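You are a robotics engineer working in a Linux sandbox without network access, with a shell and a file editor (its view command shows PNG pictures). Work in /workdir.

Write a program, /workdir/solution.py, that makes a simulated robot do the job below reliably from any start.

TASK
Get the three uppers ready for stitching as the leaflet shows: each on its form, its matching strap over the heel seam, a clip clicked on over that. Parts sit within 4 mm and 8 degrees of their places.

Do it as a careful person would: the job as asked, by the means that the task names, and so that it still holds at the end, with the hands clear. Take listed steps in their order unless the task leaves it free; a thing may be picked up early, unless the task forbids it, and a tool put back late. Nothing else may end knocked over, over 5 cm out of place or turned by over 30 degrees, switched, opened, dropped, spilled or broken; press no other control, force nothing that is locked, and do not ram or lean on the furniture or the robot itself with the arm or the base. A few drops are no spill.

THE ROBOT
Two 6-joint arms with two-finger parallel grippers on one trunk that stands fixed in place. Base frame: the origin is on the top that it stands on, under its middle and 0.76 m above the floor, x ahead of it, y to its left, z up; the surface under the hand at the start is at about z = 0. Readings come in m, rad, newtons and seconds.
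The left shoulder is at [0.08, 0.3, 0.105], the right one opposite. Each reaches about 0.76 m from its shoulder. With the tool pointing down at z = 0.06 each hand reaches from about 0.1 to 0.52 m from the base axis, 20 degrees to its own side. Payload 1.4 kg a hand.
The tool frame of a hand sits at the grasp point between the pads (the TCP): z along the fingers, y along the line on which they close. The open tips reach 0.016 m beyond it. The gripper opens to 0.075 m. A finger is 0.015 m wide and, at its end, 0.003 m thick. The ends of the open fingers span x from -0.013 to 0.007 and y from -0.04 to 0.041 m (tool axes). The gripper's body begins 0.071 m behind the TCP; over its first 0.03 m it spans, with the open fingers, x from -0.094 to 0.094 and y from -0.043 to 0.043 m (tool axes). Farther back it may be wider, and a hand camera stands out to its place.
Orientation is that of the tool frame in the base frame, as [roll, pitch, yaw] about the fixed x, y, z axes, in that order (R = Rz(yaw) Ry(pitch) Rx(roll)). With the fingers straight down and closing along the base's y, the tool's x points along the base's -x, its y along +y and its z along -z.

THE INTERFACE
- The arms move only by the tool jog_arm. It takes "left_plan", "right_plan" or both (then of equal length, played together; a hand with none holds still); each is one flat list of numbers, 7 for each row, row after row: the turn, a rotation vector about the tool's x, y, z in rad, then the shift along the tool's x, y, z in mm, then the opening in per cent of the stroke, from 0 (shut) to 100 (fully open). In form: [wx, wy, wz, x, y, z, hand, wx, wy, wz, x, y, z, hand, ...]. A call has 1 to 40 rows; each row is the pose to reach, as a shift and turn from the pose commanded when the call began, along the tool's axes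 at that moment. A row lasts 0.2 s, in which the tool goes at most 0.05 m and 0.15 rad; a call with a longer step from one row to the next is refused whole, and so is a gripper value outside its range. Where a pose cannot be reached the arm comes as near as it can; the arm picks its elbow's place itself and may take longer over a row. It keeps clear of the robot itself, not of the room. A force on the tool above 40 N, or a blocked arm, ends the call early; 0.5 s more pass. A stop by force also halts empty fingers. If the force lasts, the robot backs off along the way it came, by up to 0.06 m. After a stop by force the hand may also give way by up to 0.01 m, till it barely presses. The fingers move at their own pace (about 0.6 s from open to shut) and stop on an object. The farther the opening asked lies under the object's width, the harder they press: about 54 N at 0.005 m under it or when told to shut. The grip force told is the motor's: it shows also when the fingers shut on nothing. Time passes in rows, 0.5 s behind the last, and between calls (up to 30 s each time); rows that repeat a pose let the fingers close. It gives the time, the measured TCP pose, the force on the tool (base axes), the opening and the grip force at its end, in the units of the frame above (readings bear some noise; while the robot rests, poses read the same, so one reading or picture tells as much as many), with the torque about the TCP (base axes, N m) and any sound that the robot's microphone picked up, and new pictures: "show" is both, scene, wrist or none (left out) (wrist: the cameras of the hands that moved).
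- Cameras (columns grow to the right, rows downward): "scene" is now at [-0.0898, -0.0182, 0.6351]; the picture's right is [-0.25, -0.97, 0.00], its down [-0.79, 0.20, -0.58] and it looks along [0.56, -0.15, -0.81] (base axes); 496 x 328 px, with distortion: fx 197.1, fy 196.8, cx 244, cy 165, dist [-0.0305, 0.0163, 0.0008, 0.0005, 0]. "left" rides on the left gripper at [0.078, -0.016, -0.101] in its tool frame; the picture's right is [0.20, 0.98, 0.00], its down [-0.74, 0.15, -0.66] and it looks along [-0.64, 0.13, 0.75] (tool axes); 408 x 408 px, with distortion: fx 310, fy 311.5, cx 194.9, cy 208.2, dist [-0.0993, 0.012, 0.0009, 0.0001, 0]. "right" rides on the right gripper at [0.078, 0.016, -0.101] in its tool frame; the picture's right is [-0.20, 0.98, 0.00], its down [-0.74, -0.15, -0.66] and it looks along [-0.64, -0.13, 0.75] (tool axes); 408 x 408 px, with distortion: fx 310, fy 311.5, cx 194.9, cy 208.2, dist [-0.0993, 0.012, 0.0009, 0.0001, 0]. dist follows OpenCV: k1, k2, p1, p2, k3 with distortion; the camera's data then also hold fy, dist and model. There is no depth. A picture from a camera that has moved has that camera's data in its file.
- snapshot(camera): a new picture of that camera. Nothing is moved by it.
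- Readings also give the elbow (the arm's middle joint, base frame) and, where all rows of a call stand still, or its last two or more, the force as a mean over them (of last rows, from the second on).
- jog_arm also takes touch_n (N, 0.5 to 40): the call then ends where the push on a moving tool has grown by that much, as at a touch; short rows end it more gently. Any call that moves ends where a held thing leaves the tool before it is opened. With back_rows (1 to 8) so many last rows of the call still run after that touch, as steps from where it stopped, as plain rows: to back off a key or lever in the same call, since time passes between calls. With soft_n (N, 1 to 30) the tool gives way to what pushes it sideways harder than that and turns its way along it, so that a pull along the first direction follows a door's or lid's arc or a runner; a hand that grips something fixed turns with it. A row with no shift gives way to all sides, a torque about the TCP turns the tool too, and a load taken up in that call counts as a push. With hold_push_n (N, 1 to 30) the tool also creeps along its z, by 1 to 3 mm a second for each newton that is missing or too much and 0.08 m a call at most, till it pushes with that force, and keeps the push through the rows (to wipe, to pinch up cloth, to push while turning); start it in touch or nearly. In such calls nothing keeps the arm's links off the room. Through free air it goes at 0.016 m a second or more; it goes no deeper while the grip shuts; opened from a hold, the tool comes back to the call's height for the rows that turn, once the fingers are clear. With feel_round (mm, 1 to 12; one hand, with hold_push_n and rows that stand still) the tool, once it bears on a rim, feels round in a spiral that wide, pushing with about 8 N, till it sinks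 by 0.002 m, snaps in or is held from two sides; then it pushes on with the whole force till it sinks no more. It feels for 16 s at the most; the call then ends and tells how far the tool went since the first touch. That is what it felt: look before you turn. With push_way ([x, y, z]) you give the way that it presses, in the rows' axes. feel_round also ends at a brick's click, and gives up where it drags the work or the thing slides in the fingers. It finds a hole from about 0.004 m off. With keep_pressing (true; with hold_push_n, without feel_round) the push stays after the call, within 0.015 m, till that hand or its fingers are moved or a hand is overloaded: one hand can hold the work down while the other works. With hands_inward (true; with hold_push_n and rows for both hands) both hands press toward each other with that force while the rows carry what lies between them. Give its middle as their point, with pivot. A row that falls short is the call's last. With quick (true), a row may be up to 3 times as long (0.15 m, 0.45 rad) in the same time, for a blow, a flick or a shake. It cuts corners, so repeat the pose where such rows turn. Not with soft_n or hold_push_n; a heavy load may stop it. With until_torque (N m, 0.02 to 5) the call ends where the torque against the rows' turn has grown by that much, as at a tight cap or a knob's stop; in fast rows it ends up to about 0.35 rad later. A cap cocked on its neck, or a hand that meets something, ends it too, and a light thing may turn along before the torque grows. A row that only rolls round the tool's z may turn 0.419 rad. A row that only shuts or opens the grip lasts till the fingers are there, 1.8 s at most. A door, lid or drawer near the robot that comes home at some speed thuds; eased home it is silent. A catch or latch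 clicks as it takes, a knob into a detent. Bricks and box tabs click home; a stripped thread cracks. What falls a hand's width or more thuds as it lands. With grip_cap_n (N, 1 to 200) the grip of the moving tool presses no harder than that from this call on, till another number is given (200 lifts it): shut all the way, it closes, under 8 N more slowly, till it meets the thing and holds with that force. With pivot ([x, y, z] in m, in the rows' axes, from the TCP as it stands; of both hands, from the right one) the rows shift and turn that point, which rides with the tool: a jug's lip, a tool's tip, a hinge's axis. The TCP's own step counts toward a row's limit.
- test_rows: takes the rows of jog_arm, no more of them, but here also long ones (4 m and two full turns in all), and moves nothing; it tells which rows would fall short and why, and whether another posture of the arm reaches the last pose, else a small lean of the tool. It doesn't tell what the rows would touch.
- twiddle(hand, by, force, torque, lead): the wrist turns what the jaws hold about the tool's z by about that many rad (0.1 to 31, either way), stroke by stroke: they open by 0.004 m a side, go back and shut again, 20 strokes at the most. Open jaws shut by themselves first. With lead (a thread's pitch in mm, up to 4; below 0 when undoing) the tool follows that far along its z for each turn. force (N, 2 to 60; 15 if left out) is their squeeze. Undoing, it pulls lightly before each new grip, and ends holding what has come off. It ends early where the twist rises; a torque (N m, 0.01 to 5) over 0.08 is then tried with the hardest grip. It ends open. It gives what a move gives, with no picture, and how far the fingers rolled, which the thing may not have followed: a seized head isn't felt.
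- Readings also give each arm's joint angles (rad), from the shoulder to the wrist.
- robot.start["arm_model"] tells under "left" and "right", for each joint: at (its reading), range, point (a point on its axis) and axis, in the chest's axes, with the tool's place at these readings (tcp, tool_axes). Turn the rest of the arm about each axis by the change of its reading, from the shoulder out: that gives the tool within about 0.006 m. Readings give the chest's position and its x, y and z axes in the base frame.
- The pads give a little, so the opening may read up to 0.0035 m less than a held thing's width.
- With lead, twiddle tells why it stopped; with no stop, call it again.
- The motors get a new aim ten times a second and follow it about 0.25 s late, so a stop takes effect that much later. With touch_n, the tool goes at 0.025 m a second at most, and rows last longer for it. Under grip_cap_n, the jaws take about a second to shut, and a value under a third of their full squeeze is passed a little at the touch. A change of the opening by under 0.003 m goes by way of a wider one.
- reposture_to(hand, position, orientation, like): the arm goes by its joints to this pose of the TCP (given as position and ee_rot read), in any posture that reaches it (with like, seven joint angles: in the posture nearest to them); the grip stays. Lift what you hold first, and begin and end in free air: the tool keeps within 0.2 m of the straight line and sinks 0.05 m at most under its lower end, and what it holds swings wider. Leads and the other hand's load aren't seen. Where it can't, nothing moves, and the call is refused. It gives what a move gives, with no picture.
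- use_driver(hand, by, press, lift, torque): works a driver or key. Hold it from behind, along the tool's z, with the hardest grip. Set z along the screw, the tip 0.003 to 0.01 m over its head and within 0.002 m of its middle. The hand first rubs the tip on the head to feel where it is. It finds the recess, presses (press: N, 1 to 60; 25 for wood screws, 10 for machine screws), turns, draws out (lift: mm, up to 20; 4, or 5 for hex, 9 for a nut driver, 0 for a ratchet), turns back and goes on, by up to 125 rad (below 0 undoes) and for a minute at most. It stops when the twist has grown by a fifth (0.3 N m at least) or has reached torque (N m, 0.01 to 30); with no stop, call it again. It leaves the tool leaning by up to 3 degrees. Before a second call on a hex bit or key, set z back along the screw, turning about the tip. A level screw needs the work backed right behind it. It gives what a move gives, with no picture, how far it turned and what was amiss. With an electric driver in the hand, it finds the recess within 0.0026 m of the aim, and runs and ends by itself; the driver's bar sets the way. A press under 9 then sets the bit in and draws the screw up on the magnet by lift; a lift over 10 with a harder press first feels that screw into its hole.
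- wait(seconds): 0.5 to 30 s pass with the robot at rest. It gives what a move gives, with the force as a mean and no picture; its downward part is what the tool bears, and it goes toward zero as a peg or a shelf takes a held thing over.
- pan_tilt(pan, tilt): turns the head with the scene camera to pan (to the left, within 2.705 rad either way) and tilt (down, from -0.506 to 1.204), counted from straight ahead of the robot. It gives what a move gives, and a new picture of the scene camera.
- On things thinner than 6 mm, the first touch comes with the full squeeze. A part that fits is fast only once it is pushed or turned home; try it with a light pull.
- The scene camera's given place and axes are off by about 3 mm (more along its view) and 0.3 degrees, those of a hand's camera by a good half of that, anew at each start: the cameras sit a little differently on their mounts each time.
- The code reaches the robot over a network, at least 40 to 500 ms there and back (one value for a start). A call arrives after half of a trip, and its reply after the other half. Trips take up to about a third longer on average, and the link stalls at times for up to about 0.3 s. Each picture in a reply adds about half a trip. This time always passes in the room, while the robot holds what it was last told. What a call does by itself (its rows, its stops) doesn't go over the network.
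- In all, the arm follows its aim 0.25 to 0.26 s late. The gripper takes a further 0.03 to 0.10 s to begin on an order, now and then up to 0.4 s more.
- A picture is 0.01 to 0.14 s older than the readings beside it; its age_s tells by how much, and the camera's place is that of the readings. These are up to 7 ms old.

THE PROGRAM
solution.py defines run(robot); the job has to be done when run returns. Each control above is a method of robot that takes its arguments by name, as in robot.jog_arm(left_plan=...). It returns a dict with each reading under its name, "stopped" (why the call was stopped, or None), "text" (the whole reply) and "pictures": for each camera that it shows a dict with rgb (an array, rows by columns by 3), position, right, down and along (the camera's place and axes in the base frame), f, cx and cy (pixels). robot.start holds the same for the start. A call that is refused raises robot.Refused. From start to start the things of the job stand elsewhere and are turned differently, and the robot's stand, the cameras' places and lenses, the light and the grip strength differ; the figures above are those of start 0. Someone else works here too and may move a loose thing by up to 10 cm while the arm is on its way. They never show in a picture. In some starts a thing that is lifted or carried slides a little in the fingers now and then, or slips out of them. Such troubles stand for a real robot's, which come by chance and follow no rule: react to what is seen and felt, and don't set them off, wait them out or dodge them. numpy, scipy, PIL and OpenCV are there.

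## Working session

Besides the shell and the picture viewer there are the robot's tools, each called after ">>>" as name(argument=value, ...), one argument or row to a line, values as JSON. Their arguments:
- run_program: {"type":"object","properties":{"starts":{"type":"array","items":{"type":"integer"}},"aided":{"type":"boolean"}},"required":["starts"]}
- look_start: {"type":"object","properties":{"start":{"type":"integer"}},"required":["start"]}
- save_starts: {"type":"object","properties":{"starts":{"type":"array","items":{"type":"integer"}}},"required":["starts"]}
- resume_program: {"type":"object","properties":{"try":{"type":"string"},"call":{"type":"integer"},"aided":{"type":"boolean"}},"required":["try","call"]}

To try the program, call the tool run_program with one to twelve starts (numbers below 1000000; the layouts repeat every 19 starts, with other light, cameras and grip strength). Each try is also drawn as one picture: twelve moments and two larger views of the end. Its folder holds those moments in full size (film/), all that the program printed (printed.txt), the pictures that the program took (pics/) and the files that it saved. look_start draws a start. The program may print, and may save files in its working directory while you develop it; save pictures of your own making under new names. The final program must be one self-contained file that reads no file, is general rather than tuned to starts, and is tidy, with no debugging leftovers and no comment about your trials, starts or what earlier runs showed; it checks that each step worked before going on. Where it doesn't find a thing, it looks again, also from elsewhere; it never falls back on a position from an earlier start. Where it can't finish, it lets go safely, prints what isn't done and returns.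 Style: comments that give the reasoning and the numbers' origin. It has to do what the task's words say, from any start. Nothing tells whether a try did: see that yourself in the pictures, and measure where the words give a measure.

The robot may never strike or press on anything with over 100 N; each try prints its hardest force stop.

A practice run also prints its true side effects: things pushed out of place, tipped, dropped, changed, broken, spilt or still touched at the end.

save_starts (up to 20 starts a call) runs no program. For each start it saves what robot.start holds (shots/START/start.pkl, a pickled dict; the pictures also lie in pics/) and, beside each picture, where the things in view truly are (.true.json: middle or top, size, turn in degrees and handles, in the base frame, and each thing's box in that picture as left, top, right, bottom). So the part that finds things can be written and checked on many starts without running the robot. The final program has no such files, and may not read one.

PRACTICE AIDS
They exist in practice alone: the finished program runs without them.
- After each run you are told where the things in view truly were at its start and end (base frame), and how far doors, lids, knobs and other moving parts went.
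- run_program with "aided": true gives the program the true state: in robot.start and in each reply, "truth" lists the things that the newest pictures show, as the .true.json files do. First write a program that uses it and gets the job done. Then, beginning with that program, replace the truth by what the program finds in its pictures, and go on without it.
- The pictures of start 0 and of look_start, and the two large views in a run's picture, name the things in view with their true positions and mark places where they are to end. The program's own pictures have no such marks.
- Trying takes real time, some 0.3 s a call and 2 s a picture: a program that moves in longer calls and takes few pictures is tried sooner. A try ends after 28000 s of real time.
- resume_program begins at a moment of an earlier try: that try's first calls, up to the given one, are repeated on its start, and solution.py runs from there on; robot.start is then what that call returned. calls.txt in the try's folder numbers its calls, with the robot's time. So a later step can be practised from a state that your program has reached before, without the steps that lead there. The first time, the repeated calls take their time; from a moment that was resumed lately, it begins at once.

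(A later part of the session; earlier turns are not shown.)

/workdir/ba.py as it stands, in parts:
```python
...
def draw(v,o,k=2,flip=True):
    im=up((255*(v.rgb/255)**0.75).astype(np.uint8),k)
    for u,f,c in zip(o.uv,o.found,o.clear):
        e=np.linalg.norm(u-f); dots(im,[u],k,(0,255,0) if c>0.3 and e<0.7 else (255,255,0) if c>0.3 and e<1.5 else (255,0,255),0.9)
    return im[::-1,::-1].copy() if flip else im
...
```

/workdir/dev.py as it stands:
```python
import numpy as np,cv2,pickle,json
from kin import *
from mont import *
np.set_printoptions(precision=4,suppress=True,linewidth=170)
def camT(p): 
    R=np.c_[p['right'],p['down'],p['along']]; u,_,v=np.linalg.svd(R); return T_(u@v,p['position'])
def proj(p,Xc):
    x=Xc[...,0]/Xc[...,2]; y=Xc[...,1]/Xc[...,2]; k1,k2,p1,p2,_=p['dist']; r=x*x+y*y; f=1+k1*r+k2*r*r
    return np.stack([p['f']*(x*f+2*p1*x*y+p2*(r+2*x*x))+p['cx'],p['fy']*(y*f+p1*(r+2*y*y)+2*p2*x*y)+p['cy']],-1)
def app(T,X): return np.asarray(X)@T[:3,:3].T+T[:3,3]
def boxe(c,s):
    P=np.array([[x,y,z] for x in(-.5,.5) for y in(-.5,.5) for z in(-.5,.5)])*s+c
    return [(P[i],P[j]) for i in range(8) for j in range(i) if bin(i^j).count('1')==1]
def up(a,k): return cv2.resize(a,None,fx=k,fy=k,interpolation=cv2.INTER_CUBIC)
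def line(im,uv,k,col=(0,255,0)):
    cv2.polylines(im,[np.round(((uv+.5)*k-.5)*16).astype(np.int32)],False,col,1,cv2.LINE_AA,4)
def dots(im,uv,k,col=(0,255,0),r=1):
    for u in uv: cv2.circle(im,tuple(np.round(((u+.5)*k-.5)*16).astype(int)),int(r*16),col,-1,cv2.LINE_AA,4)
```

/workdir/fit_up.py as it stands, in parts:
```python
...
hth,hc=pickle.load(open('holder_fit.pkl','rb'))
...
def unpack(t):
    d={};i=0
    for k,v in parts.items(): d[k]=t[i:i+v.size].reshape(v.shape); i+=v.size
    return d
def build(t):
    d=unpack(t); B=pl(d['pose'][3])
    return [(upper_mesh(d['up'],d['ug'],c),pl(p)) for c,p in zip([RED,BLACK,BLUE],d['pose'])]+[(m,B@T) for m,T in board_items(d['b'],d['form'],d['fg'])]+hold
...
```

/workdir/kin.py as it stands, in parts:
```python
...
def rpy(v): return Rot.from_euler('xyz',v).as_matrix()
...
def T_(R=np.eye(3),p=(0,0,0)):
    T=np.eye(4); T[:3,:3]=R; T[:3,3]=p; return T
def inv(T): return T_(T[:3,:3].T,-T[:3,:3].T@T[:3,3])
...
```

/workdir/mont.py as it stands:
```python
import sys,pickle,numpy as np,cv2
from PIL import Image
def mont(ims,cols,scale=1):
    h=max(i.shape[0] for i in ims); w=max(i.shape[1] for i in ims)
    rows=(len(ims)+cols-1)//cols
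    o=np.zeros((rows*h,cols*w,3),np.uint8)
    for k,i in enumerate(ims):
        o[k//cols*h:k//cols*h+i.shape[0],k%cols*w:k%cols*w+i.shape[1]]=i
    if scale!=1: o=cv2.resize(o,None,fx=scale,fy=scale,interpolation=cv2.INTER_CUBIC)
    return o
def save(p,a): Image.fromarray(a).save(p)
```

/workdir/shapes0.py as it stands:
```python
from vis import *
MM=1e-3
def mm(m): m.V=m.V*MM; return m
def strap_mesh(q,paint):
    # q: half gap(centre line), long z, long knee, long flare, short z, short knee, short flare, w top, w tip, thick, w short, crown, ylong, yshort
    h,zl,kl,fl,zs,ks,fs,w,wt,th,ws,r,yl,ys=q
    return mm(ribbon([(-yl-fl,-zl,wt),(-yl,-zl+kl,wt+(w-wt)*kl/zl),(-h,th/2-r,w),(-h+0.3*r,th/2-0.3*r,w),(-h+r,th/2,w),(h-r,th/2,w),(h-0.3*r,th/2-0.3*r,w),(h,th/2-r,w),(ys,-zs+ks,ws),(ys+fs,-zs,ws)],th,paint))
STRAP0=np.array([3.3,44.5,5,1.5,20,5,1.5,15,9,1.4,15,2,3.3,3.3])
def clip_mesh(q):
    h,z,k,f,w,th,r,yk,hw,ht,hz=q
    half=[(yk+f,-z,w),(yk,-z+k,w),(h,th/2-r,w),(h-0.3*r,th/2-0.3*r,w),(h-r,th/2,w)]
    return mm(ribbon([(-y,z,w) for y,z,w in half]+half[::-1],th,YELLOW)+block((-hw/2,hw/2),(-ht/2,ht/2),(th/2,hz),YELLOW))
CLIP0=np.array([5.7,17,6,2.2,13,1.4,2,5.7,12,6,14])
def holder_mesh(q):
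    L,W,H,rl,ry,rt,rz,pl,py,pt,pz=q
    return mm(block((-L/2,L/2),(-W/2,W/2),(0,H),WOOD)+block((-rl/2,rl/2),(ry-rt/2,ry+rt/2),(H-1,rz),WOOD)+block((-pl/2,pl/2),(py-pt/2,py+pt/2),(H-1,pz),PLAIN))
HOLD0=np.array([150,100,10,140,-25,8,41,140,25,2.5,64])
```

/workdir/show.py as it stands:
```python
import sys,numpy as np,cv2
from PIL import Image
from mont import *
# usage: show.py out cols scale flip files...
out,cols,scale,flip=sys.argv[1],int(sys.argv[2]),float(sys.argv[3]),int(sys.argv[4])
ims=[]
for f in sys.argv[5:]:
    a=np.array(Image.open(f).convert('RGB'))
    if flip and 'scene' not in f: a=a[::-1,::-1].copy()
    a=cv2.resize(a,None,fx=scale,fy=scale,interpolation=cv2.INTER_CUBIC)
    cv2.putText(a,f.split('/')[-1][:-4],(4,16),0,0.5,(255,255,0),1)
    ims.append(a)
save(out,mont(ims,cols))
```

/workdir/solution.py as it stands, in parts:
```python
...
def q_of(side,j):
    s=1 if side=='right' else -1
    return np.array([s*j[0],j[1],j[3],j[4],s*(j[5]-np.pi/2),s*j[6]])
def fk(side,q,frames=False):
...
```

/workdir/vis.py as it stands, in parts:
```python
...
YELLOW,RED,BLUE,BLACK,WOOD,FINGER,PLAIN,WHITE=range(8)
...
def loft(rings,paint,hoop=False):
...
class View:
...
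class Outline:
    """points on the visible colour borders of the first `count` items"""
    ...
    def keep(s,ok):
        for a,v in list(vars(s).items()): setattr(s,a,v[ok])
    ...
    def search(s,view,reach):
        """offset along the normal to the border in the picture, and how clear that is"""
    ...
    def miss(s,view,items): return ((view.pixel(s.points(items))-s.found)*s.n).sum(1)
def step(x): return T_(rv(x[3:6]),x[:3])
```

View /workdir/v/a.png

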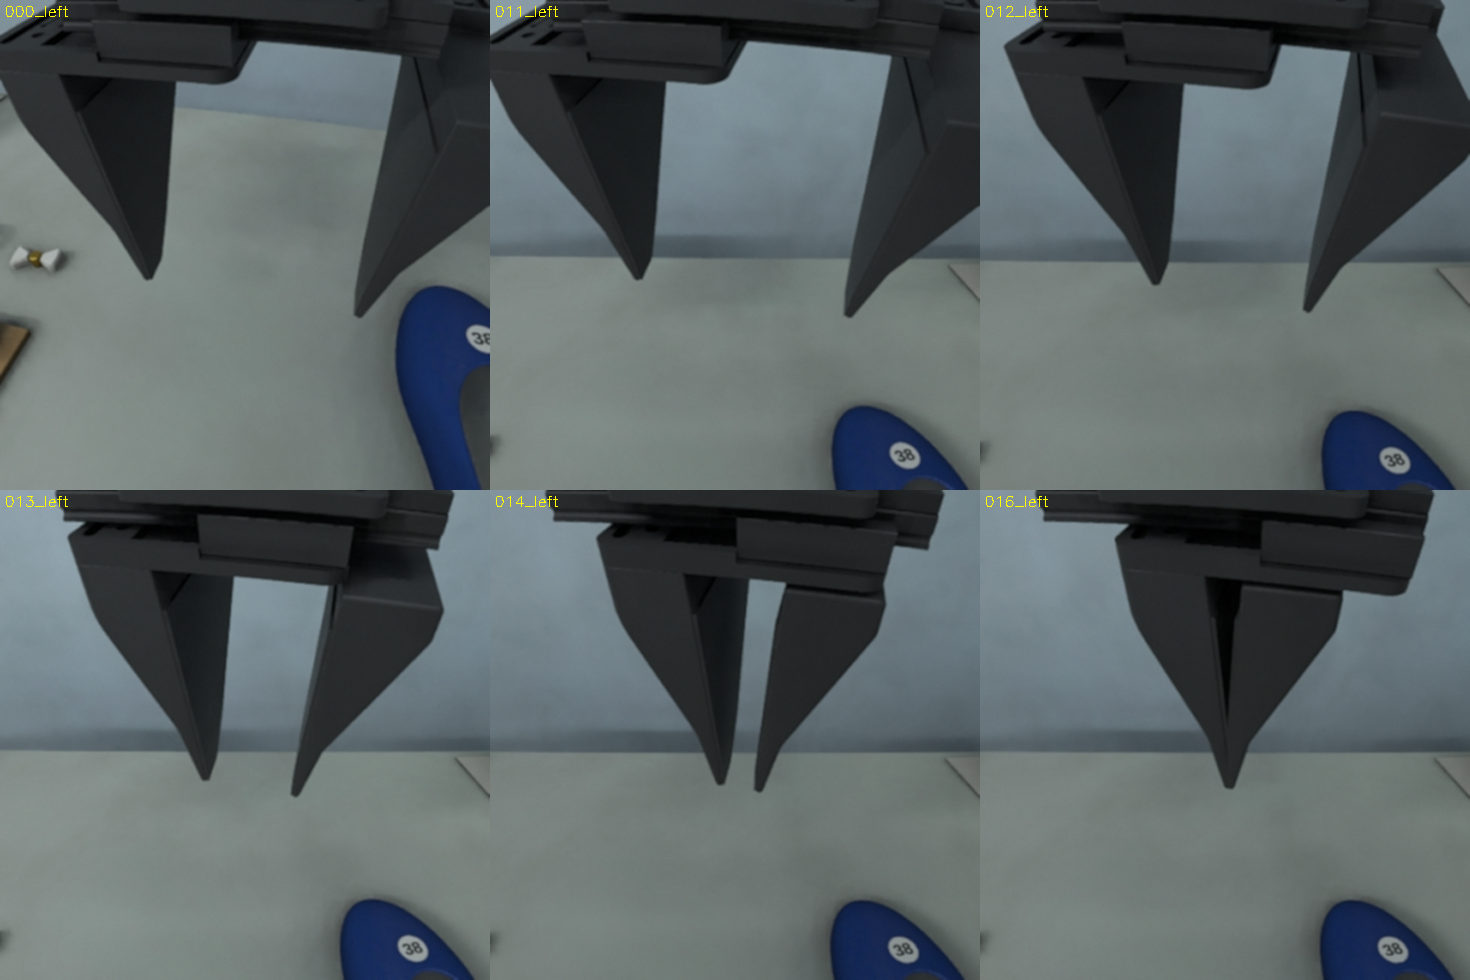

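```bash
cd /workdir; python3 show.py v/a.png 3 1.2 1 runs/005_start3/pics/*right.png; python3 - <<'E'
from dev import *
for s in (0,3,6):
    L=pickle.load(open(f'runs/005_start{s}/log.pkl','rb'))
    for side in ('right','left'):
        for r in L[side][:5:2]:
            p=r['pictures'][side]; M=T_(rpy(r[side+'_ee_rot']),r[side+'_position']); C=inv(M)@camT(p)
            print(s,side,r[side+'_grip_width'],(C[:3,3]*1000).round(1),C[:3,0].round(3),C[:3,2].round(3),p['f'],p['fy'],p['cx'],p['cy'],p['dist'])
print(L['right'][0]['text']); print(L['right'][0].keys())
E
```

```text
0 right 0.075 [  76.8   16.1 -100.6] [-0.203  0.979  0.002] [-0.643 -0.134  0.754] 310.0 311.5 194.9 208.2 [-0.0993  0.012   0.0009  0.0001  0.    ]
0 right 0.0299 [  76.7   15.7 -100.4] [-0.202  0.979  0.   ] [-0.643 -0.132  0.754] 310.0 311.5 194.9 208.2 [-0.0993  0.012   0.0009  0.0001  0.    ]
0 right 0.0 [  76.3   15.9 -101. ] [-0.201  0.98   0.001] [-0.642 -0.133  0.755] 310.0 311.5 194.9 208.2 [-0.0993  0.012   0.0009  0.0001  0.    ]
0 left 0.0749 [  78.2  -15.8 -102. ] [ 0.204  0.979 -0.001] [-0.643  0.135  0.754] 310.0 311.5 194.9 208.2 [-0.0993  0.012   0.0009  0.0001  0.    ]
0 left 0.0299 [  78.4  -16.1 -101.8] [ 0.203  0.979 -0.   ] [-0.643  0.134  0.754] 310.0 311.5 194.9 208.2 [-0.0993  0.012   0.0009  0.0001  0.    ]
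0 left 0.0 [  78.4  -16.1 -101.8] [0.205 0.979 0.001] [-0.642  0.134  0.755] 310.0 311.5 194.9 208.2 [-0.0993  0.012   0.0009  0.0001  0.    ]
3 right 0.0748 [  78.    17.1 -100.8] [-0.204  0.979 -0.001] [-0.644 -0.134  0.753] 310.0 311.5 194.9 208.2 [-0.0993  0.012   0.0009  0.0001  0.    ]
3 right 0.0298 [  78.2   16.9 -100.7] [-0.203  0.979 -0.001] [-0.643 -0.133  0.754] 310.0 311.5 194.9 208.2 [-0.0993  0.012   0.0009  0.0001  0.    ]
3 right 0.0 [  78.2   16.9 -100.7] [-0.203  0.979 -0.001] [-0.643 -0.133  0.754] 310.0 311.5 194.9 208.2 [-0.0993  0.012   0.0009  0.0001  0.    ]
3 left 0.0749 [  77.2  -16.9 -101.9] [ 0.203  0.979 -0.   ] [-0.643  0.133  0.754] 310.0 311.5 194.9 208.2 [-0.0993  0.012   0.0009  0.0001  0.    ]
3 left 0.0301 [  77.   -16.6 -101.7] [0.202 0.979 0.001] [-0.643  0.132  0.754] 310.0 311.5 194.9 208.2 [-0.0993  0.012   0.0009  0.0001  0.    ]
3 left 0.0001 [  77.3  -16.8 -101.5] [0.203 0.979 0.001] [-0.643  0.133  0.754] 310.0 311.5 194.9 208.2 [-0.0993  0.012   0.0009  0.0001  0.    ]
6 right 0.0748 [  78.7   15.7 -100.4] [-0.2    0.98   0.001] [-0.644 -0.132  0.753] 310.0 311.5 194.9 208.2 [-0.0993  0.012   0.0009  0.0001  0.    ]
6 right 0.0301 [  78.4   15.6 -100.6] [-0.201  0.98   0.   ] [-0.643 -0.132  0.754] 310.0 311.5 194.9 208.2 [-0.0993  0.012   0.0009  0.0001  0.    ]
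6 right 0.0001 [  78.5   15.7 -100.6] [-0.2   0.98  0.  ] [-0.644 -0.131  0.754] 310.0 311.5 194.9 208.2 [-0.0993  0.012   0.0009  0.0001  0.    ]
6 left 0.0752 [  77.2  -15.8 -101.3] [0.205 0.979 0.   ] [-0.644  0.135  0.753] 310.0 311.5 194.9 208.2 [-0.0993  0.012   0.0009  0.0001  0.    ]
6 left 0.0302 [  77.   -15.9 -101.5] [0.205 0.979 0.   ] [-0.644  0.135  0.753] 310.0 311.5 194.9 208.2 [-0.0993  0.012   0.0009  0.0001  0.    ]
6 left 0.0002 [  77.1  -15.9 -101.6] [0.205 0.979 0.   ] [-0.644  0.135  0.753] 310.0 311.5 194.9 208.2 [-0.0993  0.012   0.0009  0.0001  0.    ]
time: 4.7
left_position: [0.4208, 0.2814, 0.1877]
left_ee_rot: [-3.14, 0.249, 2.89]
left_wrist_force: [0.5, -0.4, 0.0]
left_mean force: [0.34, 0.09, -0.05]
left_wrist_torque: [0.02, -0.01, 0.03]
left_grip_width: 0.0752
left_finger_force: 0.1
left_joint angles: [0.052, 0.326, 0.0, 1.178, 1.395, 1.52, -0.194]
left_elbow: [0.1647, 0.2968, 0.3554]
right_position: [0.3955, -0.2967, 0.1479]
right_ee_rot: [3.136, -0.019, -3.131]
right_wrist_force: [-1.2, -1.2, -1.0]
right_mean force: [-0.53, 0.21, -0.48]
right_wrist_torque: [0.02, -0.01, 0.03]
right_grip_width: 0.0748
right_finger_force: 0.0
right_joint angles: [0.007, 0.454, 0.0, 1.178, 1.529, 1.566, -0.003]
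right_elbow: [0.1971, -0.3017, 0.342]
right joints allow a turn about the tool's z of: [2.094, -2.094]
chest position: [0.0002, -0.0, 0.1049]
chest axes: [[1.0, 0.0, 0.0], [0.0, 1.0, 0.0], [0.0, 0.0, 1.0]]
head pan, tilt: [-0.298, 1.037]
dict_keys(['stopped', 'text', 'time', 'left_position', 'left_ee_rot', 'left_wrist_force', 'left_mean force', 'left_wrist_torque', 'left_grip_width', 'left_finger_force', 'left_joint angles', 'left_elbow', 'right_position', 'right_ee_rot', 'right_wrist_force', 'right_mean force', 'right_wrist_torque', 'right_grip_width', 'right_finger_force', 'right_joint angles', 'right_elbow', "right joints allow a turn about the tool's z of", 'chest position', 'chest axes', 'head pan, tilt', 'pictures'])
```

View /workdir/v/a.png

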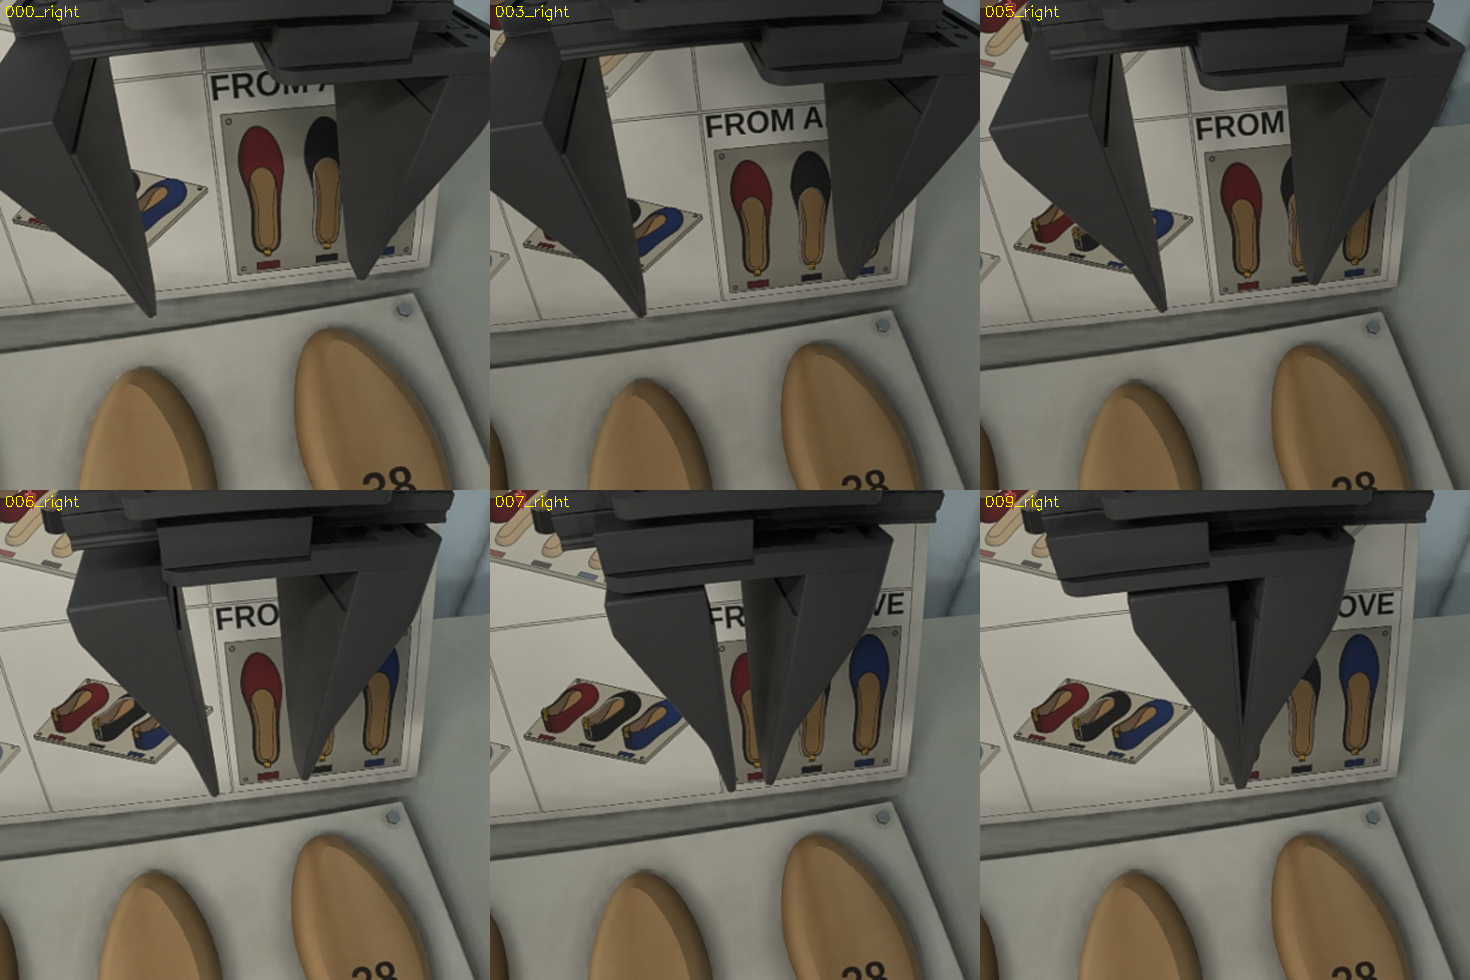

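```bash
cd /workdir; cat > fit_fing.py <<'E'
from dev import *
from shapes0 import *
from ba import draw
from scipy.optimize import least_squares
def mount(side):
    s=1 if side=='right' else -1
    r=np.array([-0.2025*s,0.9793,0]); a=np.array([-0.6426,-0.1329*s,0.7546]); u,_,v=np.linalg.svd(np.c_[r,np.cross(a,r),a]); return T_(u@v,(0.0778,0.016*s,-0.1007))
# rings: z, xlo, xhi, yin, yout
F0=np.array([[-55,-22,20,2,22],[-42,-20,17,1.5,21],[-20,-15,11,0.8,12],[-2,-11,6,0.2,4.5],[8,-8,2.5,0,3],[16,-5,-1,0,1.8]],float)
def finger(t,s): return mm(loft([[(a,s*c,z),(b,s*c,z),(b,s*d,z),(a,s*d,z)] for z,a,b,c,d in t],FINGER))
D=[]
for k,st in enumerate((0,3,6)):
    L=pickle.load(open(f'runs/005_start{st}/log.pkl','rb'))
    for j,side in enumerate(('left','right')):
        for r in L[side]: D.append((View(r['pictures'][side]),side,r[side+'_grip_width'],2*k+j))
def items(x,d):
    v,side,w,k=d; m=1 if side=='right' else -1; I=inv(mount(side)@step(x[60+6*k:66+6*k]*1e-3))
    return [(finger(x[30*i:30*i+30].reshape(6,5),s*m),I@T_(p=(0,s*m*w/2,0))) for i,s in enumerate((1,-1))]
if __name__=='__main__':
    x0=np.r_[F0.ravel(),F0.ravel(),np.zeros(36)]; x=x0.copy()
    sig=np.r_[np.tile([3,5,5,2,4],12),np.tile([0.8,0.8,0.8,3,3,3],6)].astype(float); sig[[25,55]]=0.2; sig[[28,58,23,53]]=0.15
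    for reach in (14,10,8,6,4,3,2,2,2):
        outs=[]
        for d in D:
            o=Outline(d[0],items(x,d),2,gap=4); o.keep(o.uv[:,1]<407-110); o.search(d[0],reach)
            if d[1]=='right': o.clear*=0.3 if reach<5 else 0
            outs.append(o)
        def res(x):
            r=np.concatenate([o.miss(d[0],items(x,d))*o.clear for d,o in zip(D,outs)]); s=max(0.4,reach*0.2)
            r=np.sign(r)*s*np.sqrt(np.log1p((r/s)**2))
            return np.r_[r/0.7,(x-x0)/sig,(x[:30]-x[30:60])/2]
        x=least_squares(res,x,max_nfev=4,diff_step=None).x
        r=np.concatenate([o.miss(d[0],items(x,d))[o.clear>0.2] for d,o in zip(D,outs)]); print(reach,len(r),np.median(abs(r)).round(3),(abs(r)<1).mean().round(3))
    print(x[:30].reshape(6,5).round(1)); print(x[30:60].reshape(6,5).round(1)); print(x[60:].reshape(6,6).round(1))
    pickle.dump(x,open('fing_fit.pkl','wb'))
    save('v/a.png',mont([draw(D[i][0],outs[i],2)[100:600] for i in(0,2,4,15,17,19)],2))
E
time python3 fit_fing.py
```

```text
14 1392 1.216 0.453
10 1922 0.601 0.628
8 1941 0.349 0.717
6 2159 0.273 0.814
4 3961 0.251 0.846
3 4234 0.235 0.845
2 4077 0.204 0.851
2 3906 0.192 0.865
2 3941 0.191 0.873
[[-55.4 -23.3   7.3   3.4  25.5]
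 [-28.7 -40.6   7.2   1.8  14.5]
 [-14.4 -31.4   7.9   1.    7.9]
 [ -2.2 -19.    6.7   0.2   5.9]
 [ 11.9  -6.9   7.4  -0.    3.3]
 [ 16.   -3.7   6.7   0.1   2.6]]
[[-55.2 -23.1   7.7   2.7  25. ]
 [-29.8 -36.8   7.5   3.4  14.8]
 [-18.3 -35.    9.5   1.5   7.2]
 [ -1.5 -18.9   6.9   0.2   5.9]
 [ 13.2  -6.2   8.4   0.    2.1]
 [ 15.9  -3.6   5.6   0.2   2.4]]
[[-0.7 -0.3  1.8  0.  -1.  -0. ]
 [-0.4 -1.1  0.2  0.9 -0.9  0.7]
 [-1.   0.1 -0.3  1.1 -2.1  2.4]
 [ 0.7  0.   1.1  0.2  0.7  0.3]
 [ 0.3 -0.3 -3.3  0.7 -2.2 -1.2]
 [ 0.2 -0.6 -1.8  0.7  0.8  0.9]]
real	2m10.771s
user	2m7.740s
sys	0m5.623s
```

View /workdir/v/a.png

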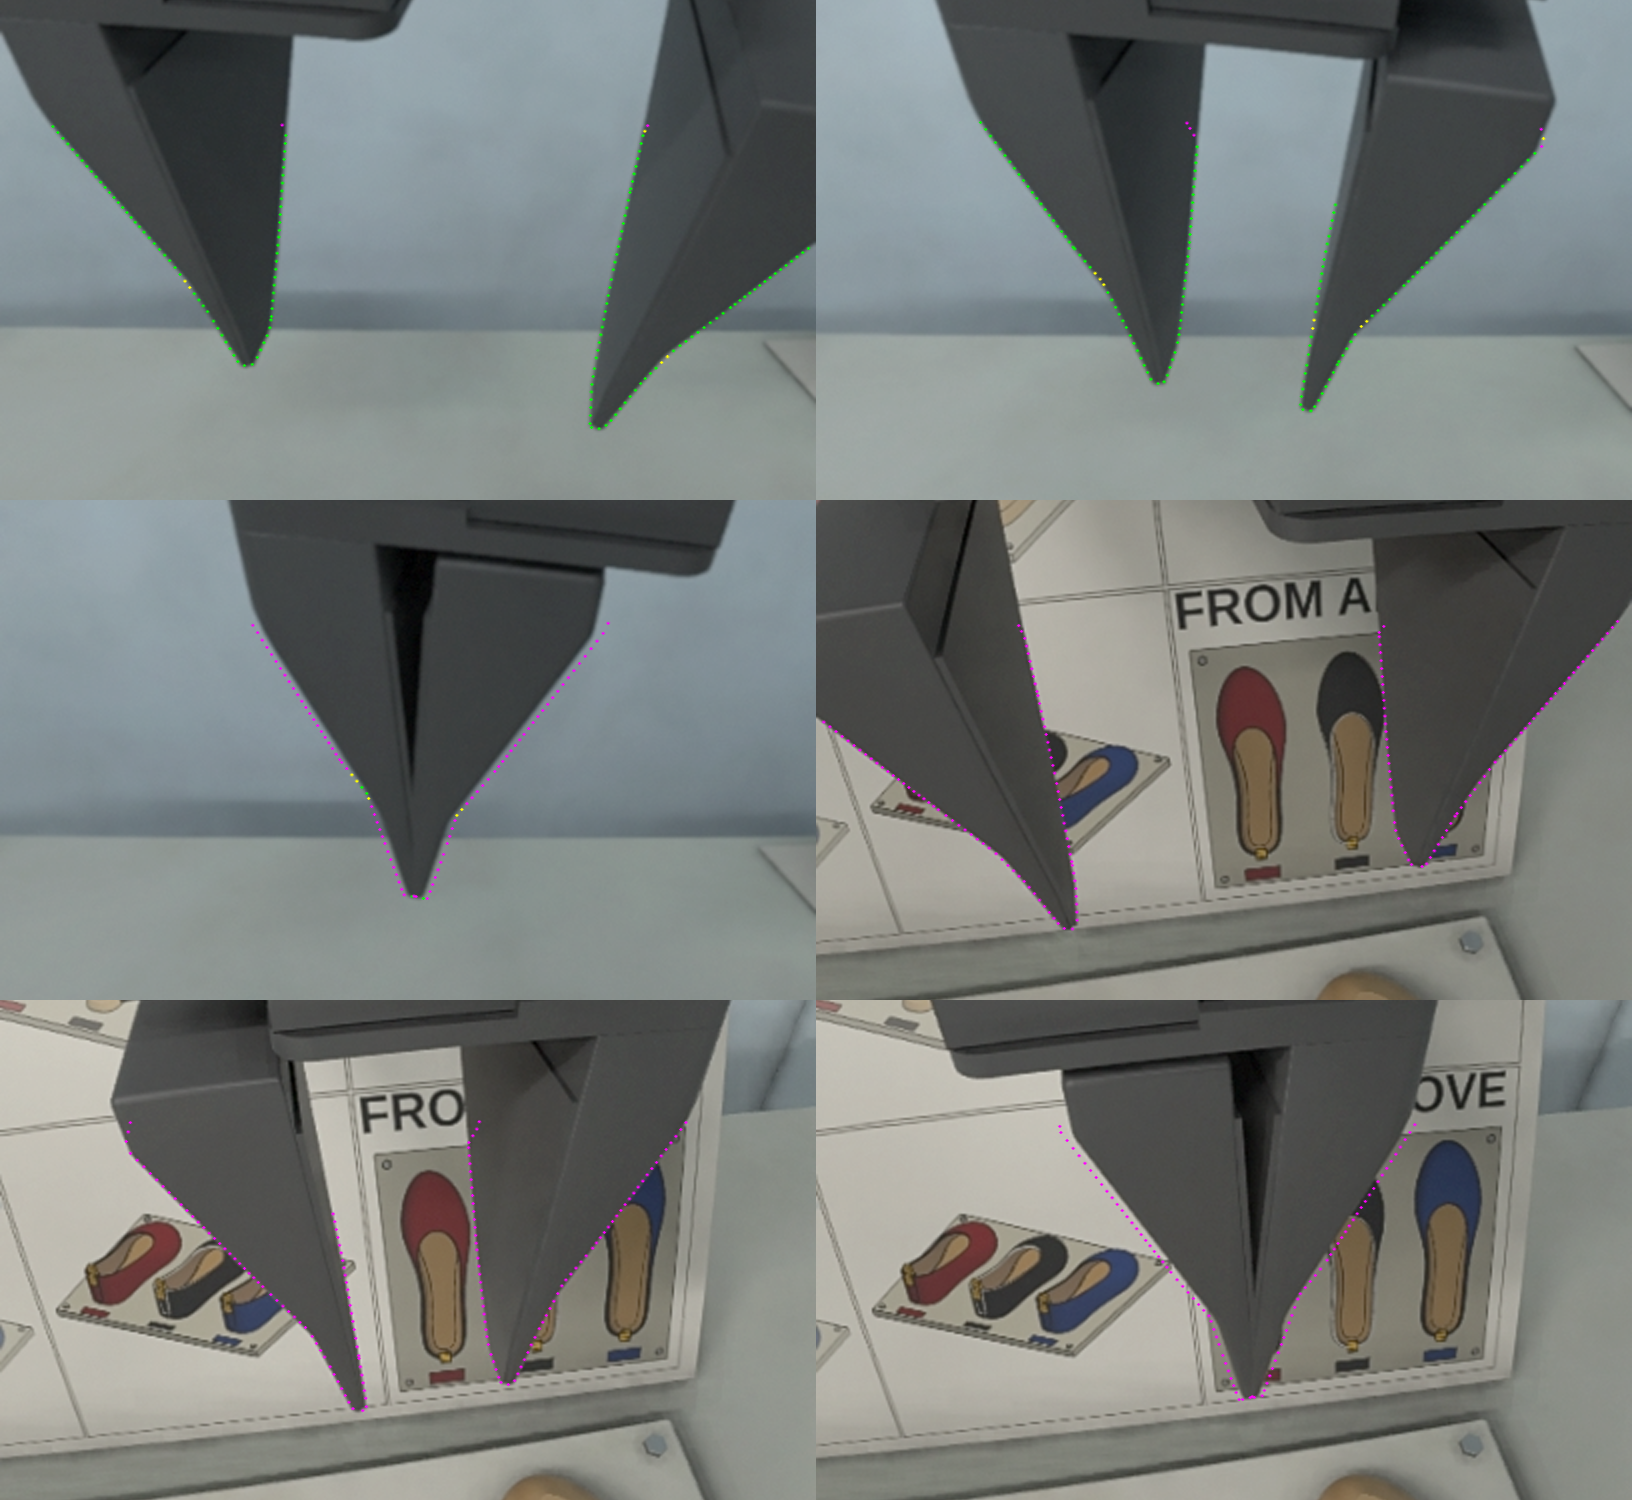

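```bash
cd /workdir; cat > fit_fing2.py <<'E'
from fit_fing import *
D[:]=[d for d in D if d[2]>0.005]
F0=np.array([[-55,-56,7.4,3.3,25],[-29,-39,7.4,2.0,14.6],[-10,-27,7.4,0.9,7.0],[-2,-19,7.2,0.4,5.6],[12,-6.8,7.2,0,2.9],[16,-3.6,6.2,0.1,2.4]],float)
def its(x,d): return items(np.r_[x[:30],x[:30],x[30:]],d)
x0=np.r_[F0.ravel(),np.zeros(36)]; x=x0.copy()
sig=np.r_[np.tile([3,4,1,1,3],6),np.tile([0.8,0.8,0.8,2,2,2],6)].astype(float); sig[25]=0.2; sig[[28,23]]=0.1
for reach in (5,3,2,2,2):
    outs=[]
    for d in D:
        o=Outline(d[0],its(x,d),2,gap=4); o.keep(o.uv[:,1]<407-100); o.search(d[0],reach)
        if d[1]=='right': o.clear*=0.7
        outs.append(o)
    def res(x):
        r=np.concatenate([o.miss(d[0],its(x,d))*o.clear for d,o in zip(D,outs)]); s=max(0.4,reach*0.2)
        r=np.sign(r)*s*np.sqrt(np.log1p((r/s)**2))
        return np.r_[r/0.7,(x-x0)/sig]
    x=least_squares(res,x,max_nfev=4,diff_step=None).x
    r=np.concatenate([o.miss(d[0],its(x,d))[o.clear>0.2] for d,o in zip(D,outs)]); print(reach,len(r),np.median(abs(r)).round(3),(abs(r)<1).mean().round(3))
print(x[:30].reshape(6,5).round(1)); print(x[30:].reshape(6,6).round(1))
pickle.dump(x,open('fing_fit2.pkl','wb'))
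save('v/a.png',mont([draw(D[i][0],outs[i],2)[100:600] for i in(0,3,12,15)],2,0.8))
E
time python3 fit_fing2.py; python3 - <<'E'
import sys; sys.path.insert(0,'/workdir')
from fit_up import *
th,c=pickle.load(open('up_fit.pkl','rb'))
for k,v in unpack(th).items(): print(k); print(v.round(1).tolist())
print(hth.round(2).tolist())
E
```

```text
5 3699 0.253 0.787
3 3685 0.198 0.821
2 3717 0.183 0.899
2 3736 0.144 0.956
2 3766 0.14 0.958
[[-55.5 -56.4   6.8   3.5  25.9]
 [-28.3 -43.7   7.1   1.8  14.4]
 [-11.7 -28.9   6.9   0.9   7.6]
 [  0.8 -17.5   6.8   0.1   5.5]
 [ 13.9  -5.7   6.9   0.    3.1]
 [ 15.9  -3.8   6.6   0.1   2.6]]
[[-0.9 -0.3  2.2  0.1 -0.3  0.6]
 [-0.3 -1.3  0.7 -0.3 -1.2  0.2]
 [-1.3  0.   0.1  0.7 -1.2  2.7]
 [ 0.9  0.   1.5  0.2 -0.4 -0.2]
 [ 0.2 -0.3 -2.9  0.4 -1.5 -0.7]
 [ 0.4 -0.6 -1.8 -0.1  0.1  0.8]]
up
[[-1.3, -119.8, -2.0, -120.2, 55.2, 0.4, 18.1, -0.6, 17.8], [16.2, -113.5, 15.0, -114.2, 55.0, -0.1, 18.1, -0.1, 17.7], [24.9, -95.8, 22.6, -97.1, 51.9, -0.4, 18.0, 1.8, 17.8], [26.9, -65.6, 24.0, -71.7, 45.6, -0.3, 16.9, 1.3, 15.9], [28.3, -25.6, 24.3, -41.2, 39.8, -0.4, 15.7, 2.5, 13.1], [33.9, 14.6, 25.5, -11.1, 36.3, -0.7, 15.3, 3.5, 8.8], [37.6, 49.2, 24.8, 16.2, 34.6, -0.1, 15.5, 6.9, 5.1], [28.9, 85.5, 18.1, 37.1, 34.8, 0.1, 15.8, 17.0, 3.8], [12.6, 110.1, 7.7, 47.5, 35.9, 0.7, 16.7, 27.0, 1.9], [-5.8, 118.9, -3.0, 50.6, 36.0, 1.1, 19.0, 32.4, 0.5], [-22.7, 112.5, -12.9, 47.8, 36.0, 1.3, 18.0, 27.0, 1.0], [-36.8, 88.6, -23.3, 37.8, 35.6, 0.4, 15.0, 16.0, 2.8], [-41.8, 51.7, -27.9, 17.8, 34.8, -0.1, 14.9, 5.7, 3.6], [-33.8, 16.8, -25.7, -9.6, 36.8, -0.8, 15.1, 2.0, 8.0], [-26.4, -23.7, -24.7, -39.4, 40.5, -0.4, 15.7, 1.1, 13.0], [-28.5, -64.5, -26.6, -70.7, 45.9, -0.0, 16.9, 0.6, 16.0], [-28.1, -95.5, -26.0, -97.1, 51.8, 0.1, 18.0, 0.8, 18.0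], [-19.1, -113.5, -18.7, -114.0, 54.9, 0.4, 18.1, -0.2, 17.9]]
ug
[2.3, 0.9, 1.3]
form
[[-1.4, -114.7], [14.3, -110.3], [22.6, -94.8], [24.7, -65.8], [26.2, -25.6], [31.9, 15.0], [35.6, 48.6], [26.7, 83.8], [11.3, 106.3], [-3.6, 113.9], [-17.1, 108.5], [-30.2, 86.2], [-35.2, 50.9], [-27.5, 17.6], [-20.6, -22.4], [-22.7, -62.9], [-22.8, -92.7], [-15.9, -108.9]]
fg
[0.6, 3.4, 3.3, 8.9, 10.6, 15.4, -0.9]
b
[115.3, 12.1, -144.7, 43.8, 15.8, 0.1, 113.0]
pose
[[387.7, -581.3, -157.6], [319.2, 6.7, -87.9], [363.6, 169.1, -85.3], [342.7, -228.4, -89.9]]
[150.13, 99.74, 11.13, 140.49, -25.4, 7.26, 39.78, 140.94, 25.07, 2.5, 63.73, 3.26, 43.97, 5.63, 1.08, 21.82, 4.94, 0.97, 14.99, 8.96, 1.88, 14.87, 2.05, 3.36, 3.49, 6.4, 15.62, 4.71, 1.29, 12.95, 0.55, 1.98, 6.94, 12.12, 5.43, 14.54, -0.32, 0.1, 0.47, -0.04, -0.05, -0.05, -0.43, 0.0, 0.44, 0.09, 0.14, 0.16, -0.03, 0.04, 0.02]
real	0m38.150s
user	0m37.445s
sys	0m2.181s
```

View /workdir/v/a.png

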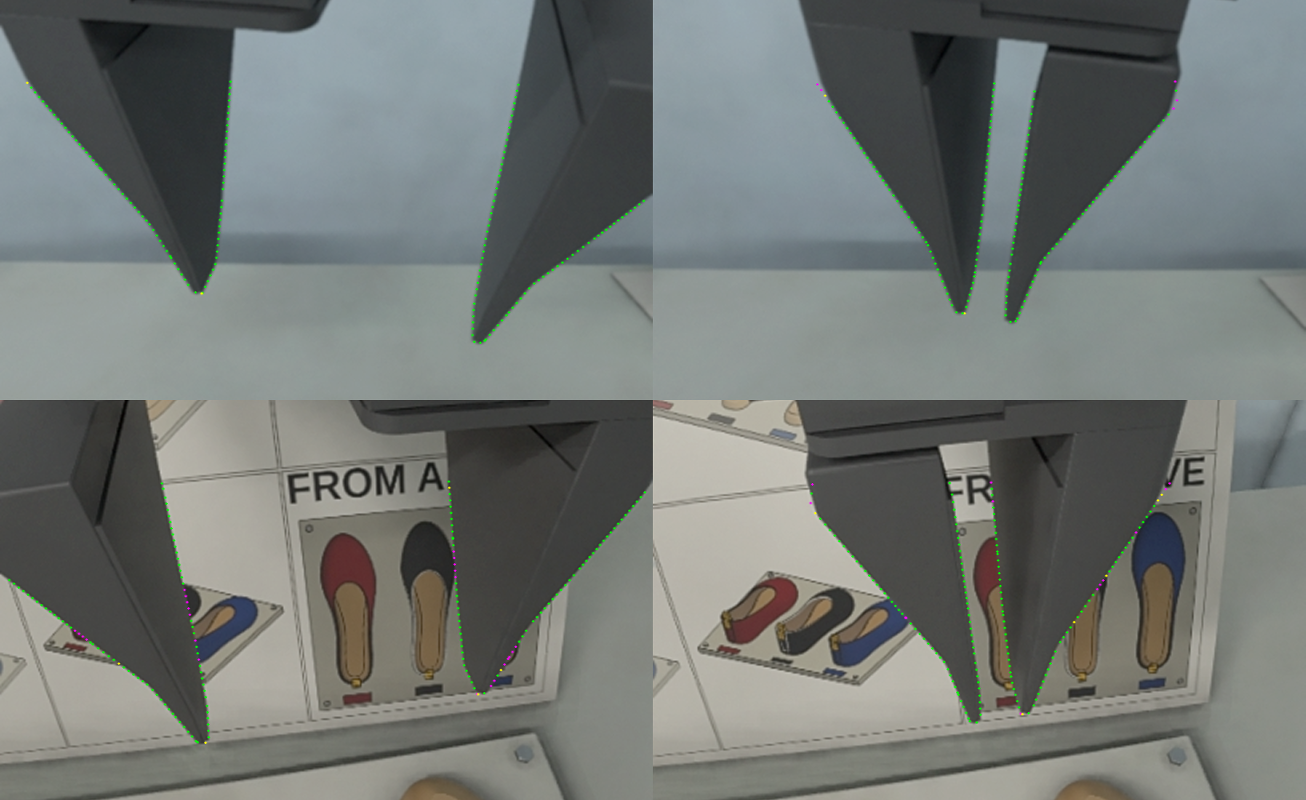

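```bash
cd /workdir
python3 errmodel.py 2>&1 | sed -n 9,11p; python3 - <<'E'
from dev import *
for s in range(19):
    t=json.load(open(f'shots/{s}/pics/000_scene.true.json'))['things']; S=pickle.load(open(f'shots/{s}/start.pkl','rb'))
    g=lambda n:[f"{x['centre'][0]:.2f},{x['centre'][1]:.2f},{x['yaw']:.0f}" for x in t if x['name']==n][:1]
    e=max(np.linalg.norm(fk(sd,q_of(sd,S[sd+'_joint angles']))[:3,3]-S[sd+'_position']) for sd in('left','right'))
    print(s,*[''.join(g(n)).ljust(16) for n in('red moulded upper','black moulded upper','blue moulded upper','strap holder','leaflet')],round(e*1e3,1),np.round(S['pictures']['scene']['position'],2),round(S['pictures']['scene']['f']))
E
```

```text
(1, 1, 1) 133 rms [0.64 0.48 0.43 0.13 0.15 0.17]
  off [-0.26  0.52 -1.48  0.87 -1.3   4.  ] mount [-0.2 -1.3  0.8] [-0.14 -0.04  0.  ] sag [ 0.    0.03  0.22  0.15  0.54 -0.01] lash [-0.06  0.    0.03  0.01  0.01  0.02] [  2.6  -3.5  -3.   -1.7 -15.2]
grav range [ 0.      0.396   4.9428 -0.1016 -0.2744 -0.0008] [0.     9.2646 5.9681 0.8735 0.2934 0.0011]
0 0.39,-0.58,-158  0.32,0.01,-88    0.36,0.17,-85    0.23,-0.58,-94   0.60,-0.22,-88   0.4 [-0.09 -0.02  0.64] 197
1 0.47,-0.68,173   0.35,-0.07,-89   0.20,0.12,61                      0.59,-0.30,-89   0.4 [-0.09 -0.02  0.63] 246
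2 0.41,-0.67,-177  0.31,-0.09,-87   0.30,0.13,-148   0.26,-0.68,-61   0.59,-0.36,-88   0.3 [-0.09 -0.02  0.64] 221
3 0.32,-0.59,-167  0.31,0.02,-93    0.23,0.16,-96    0.17,-0.52,-93   0.55,-0.22,-92   0.4 [-0.09 -0.03  0.64] 210
4 0.40,-0.55,-159  0.34,0.02,-88    0.31,0.17,-81    0.16,-0.55,-52   0.60,-0.25,-90   0.4 [-0.1  -0.03  0.63] 242
5 0.40,-0.59,-163  0.30,0.01,-91    0.35,0.17,-77    0.16,-0.52,-118  0.59,-0.20,-89   0.3 [-0.1  -0.02  0.63] 245
6 0.48,-0.63,-174  0.35,-0.04,-90   0.22,0.15,-129                    0.61,-0.27,-90   0.2 [-0.1  -0.02  0.63] 196
7 0.41,-0.54,-180  0.20,-0.02,88    0.20,0.19,1      0.17,-0.55,-87   0.60,-0.27,-87   0.4 [-0.09 -0.03  0.64] 195
8 0.42,-0.60,172   0.30,-0.03,-87   0.27,0.16,-44    0.22,-0.59,-58   0.60,-0.24,-91   0.4 [-0.09 -0.02  0.63] 223
9 0.48,-0.55,-179  0.34,0.01,-86    0.29,0.15,-101   0.23,-0.52,-68   0.60,-0.19,-88   0.3 [-0.09 -0.02  0.64] 255
10 0.34,-0.59,159   0.35,0.03,-90    0.33,0.21,-62    0.16,-0.50,-111  0.59,-0.26,-89   0.6 [-0.09 -0.02  0.63] 251
11 0.25,-0.68,-154  0.30,-0.06,-86   0.29,0.08,105                     0.55,-0.32,-93   0.3 [-0.1  -0.04  0.64] 213
12 0.53,-0.55,-171  0.33,0.01,-87    0.33,0.21,-138   0.14,-0.53,-95   0.59,-0.18,-87   0.4 [-0.09 -0.02  0.63] 233
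13 0.45,-0.60,166   0.36,0.02,-90    0.30,0.15,-101   0.14,-0.53,-98   0.59,-0.23,-89   0.4 [-0.09 -0.03  0.64] 258
14                  0.20,-0.03,-74   0.13,0.14,109    0.19,-0.61,-127  0.55,-0.24,-92   0.4 [-0.1  -0.03  0.63] 196
15 0.35,-0.57,160   0.29,0.03,-86    0.32,0.22,-86    0.13,-0.51,-80   0.59,-0.23,-90   0.3 [-0.1  -0.02  0.63] 194
16 0.44,-0.55,171   0.28,0.01,-88    0.26,0.22,-100   0.26,-0.58,-117  0.61,-0.20,-90   0.4 [-0.09 -0.02  0.63] 237
17 0.43,-0.58,-165  0.29,0.05,-77    0.30,0.23,-83    0.15,-0.51,-103  0.55,-0.23,-90   0.6 [-0.1  -0.02  0.63] 214
18 0.43,-0.67,-161  0.29,-0.08,-87   0.21,0.08,-112                    0.59,-0.31,-91   0.6 [-0.1  -0.02  0.63] 219
```

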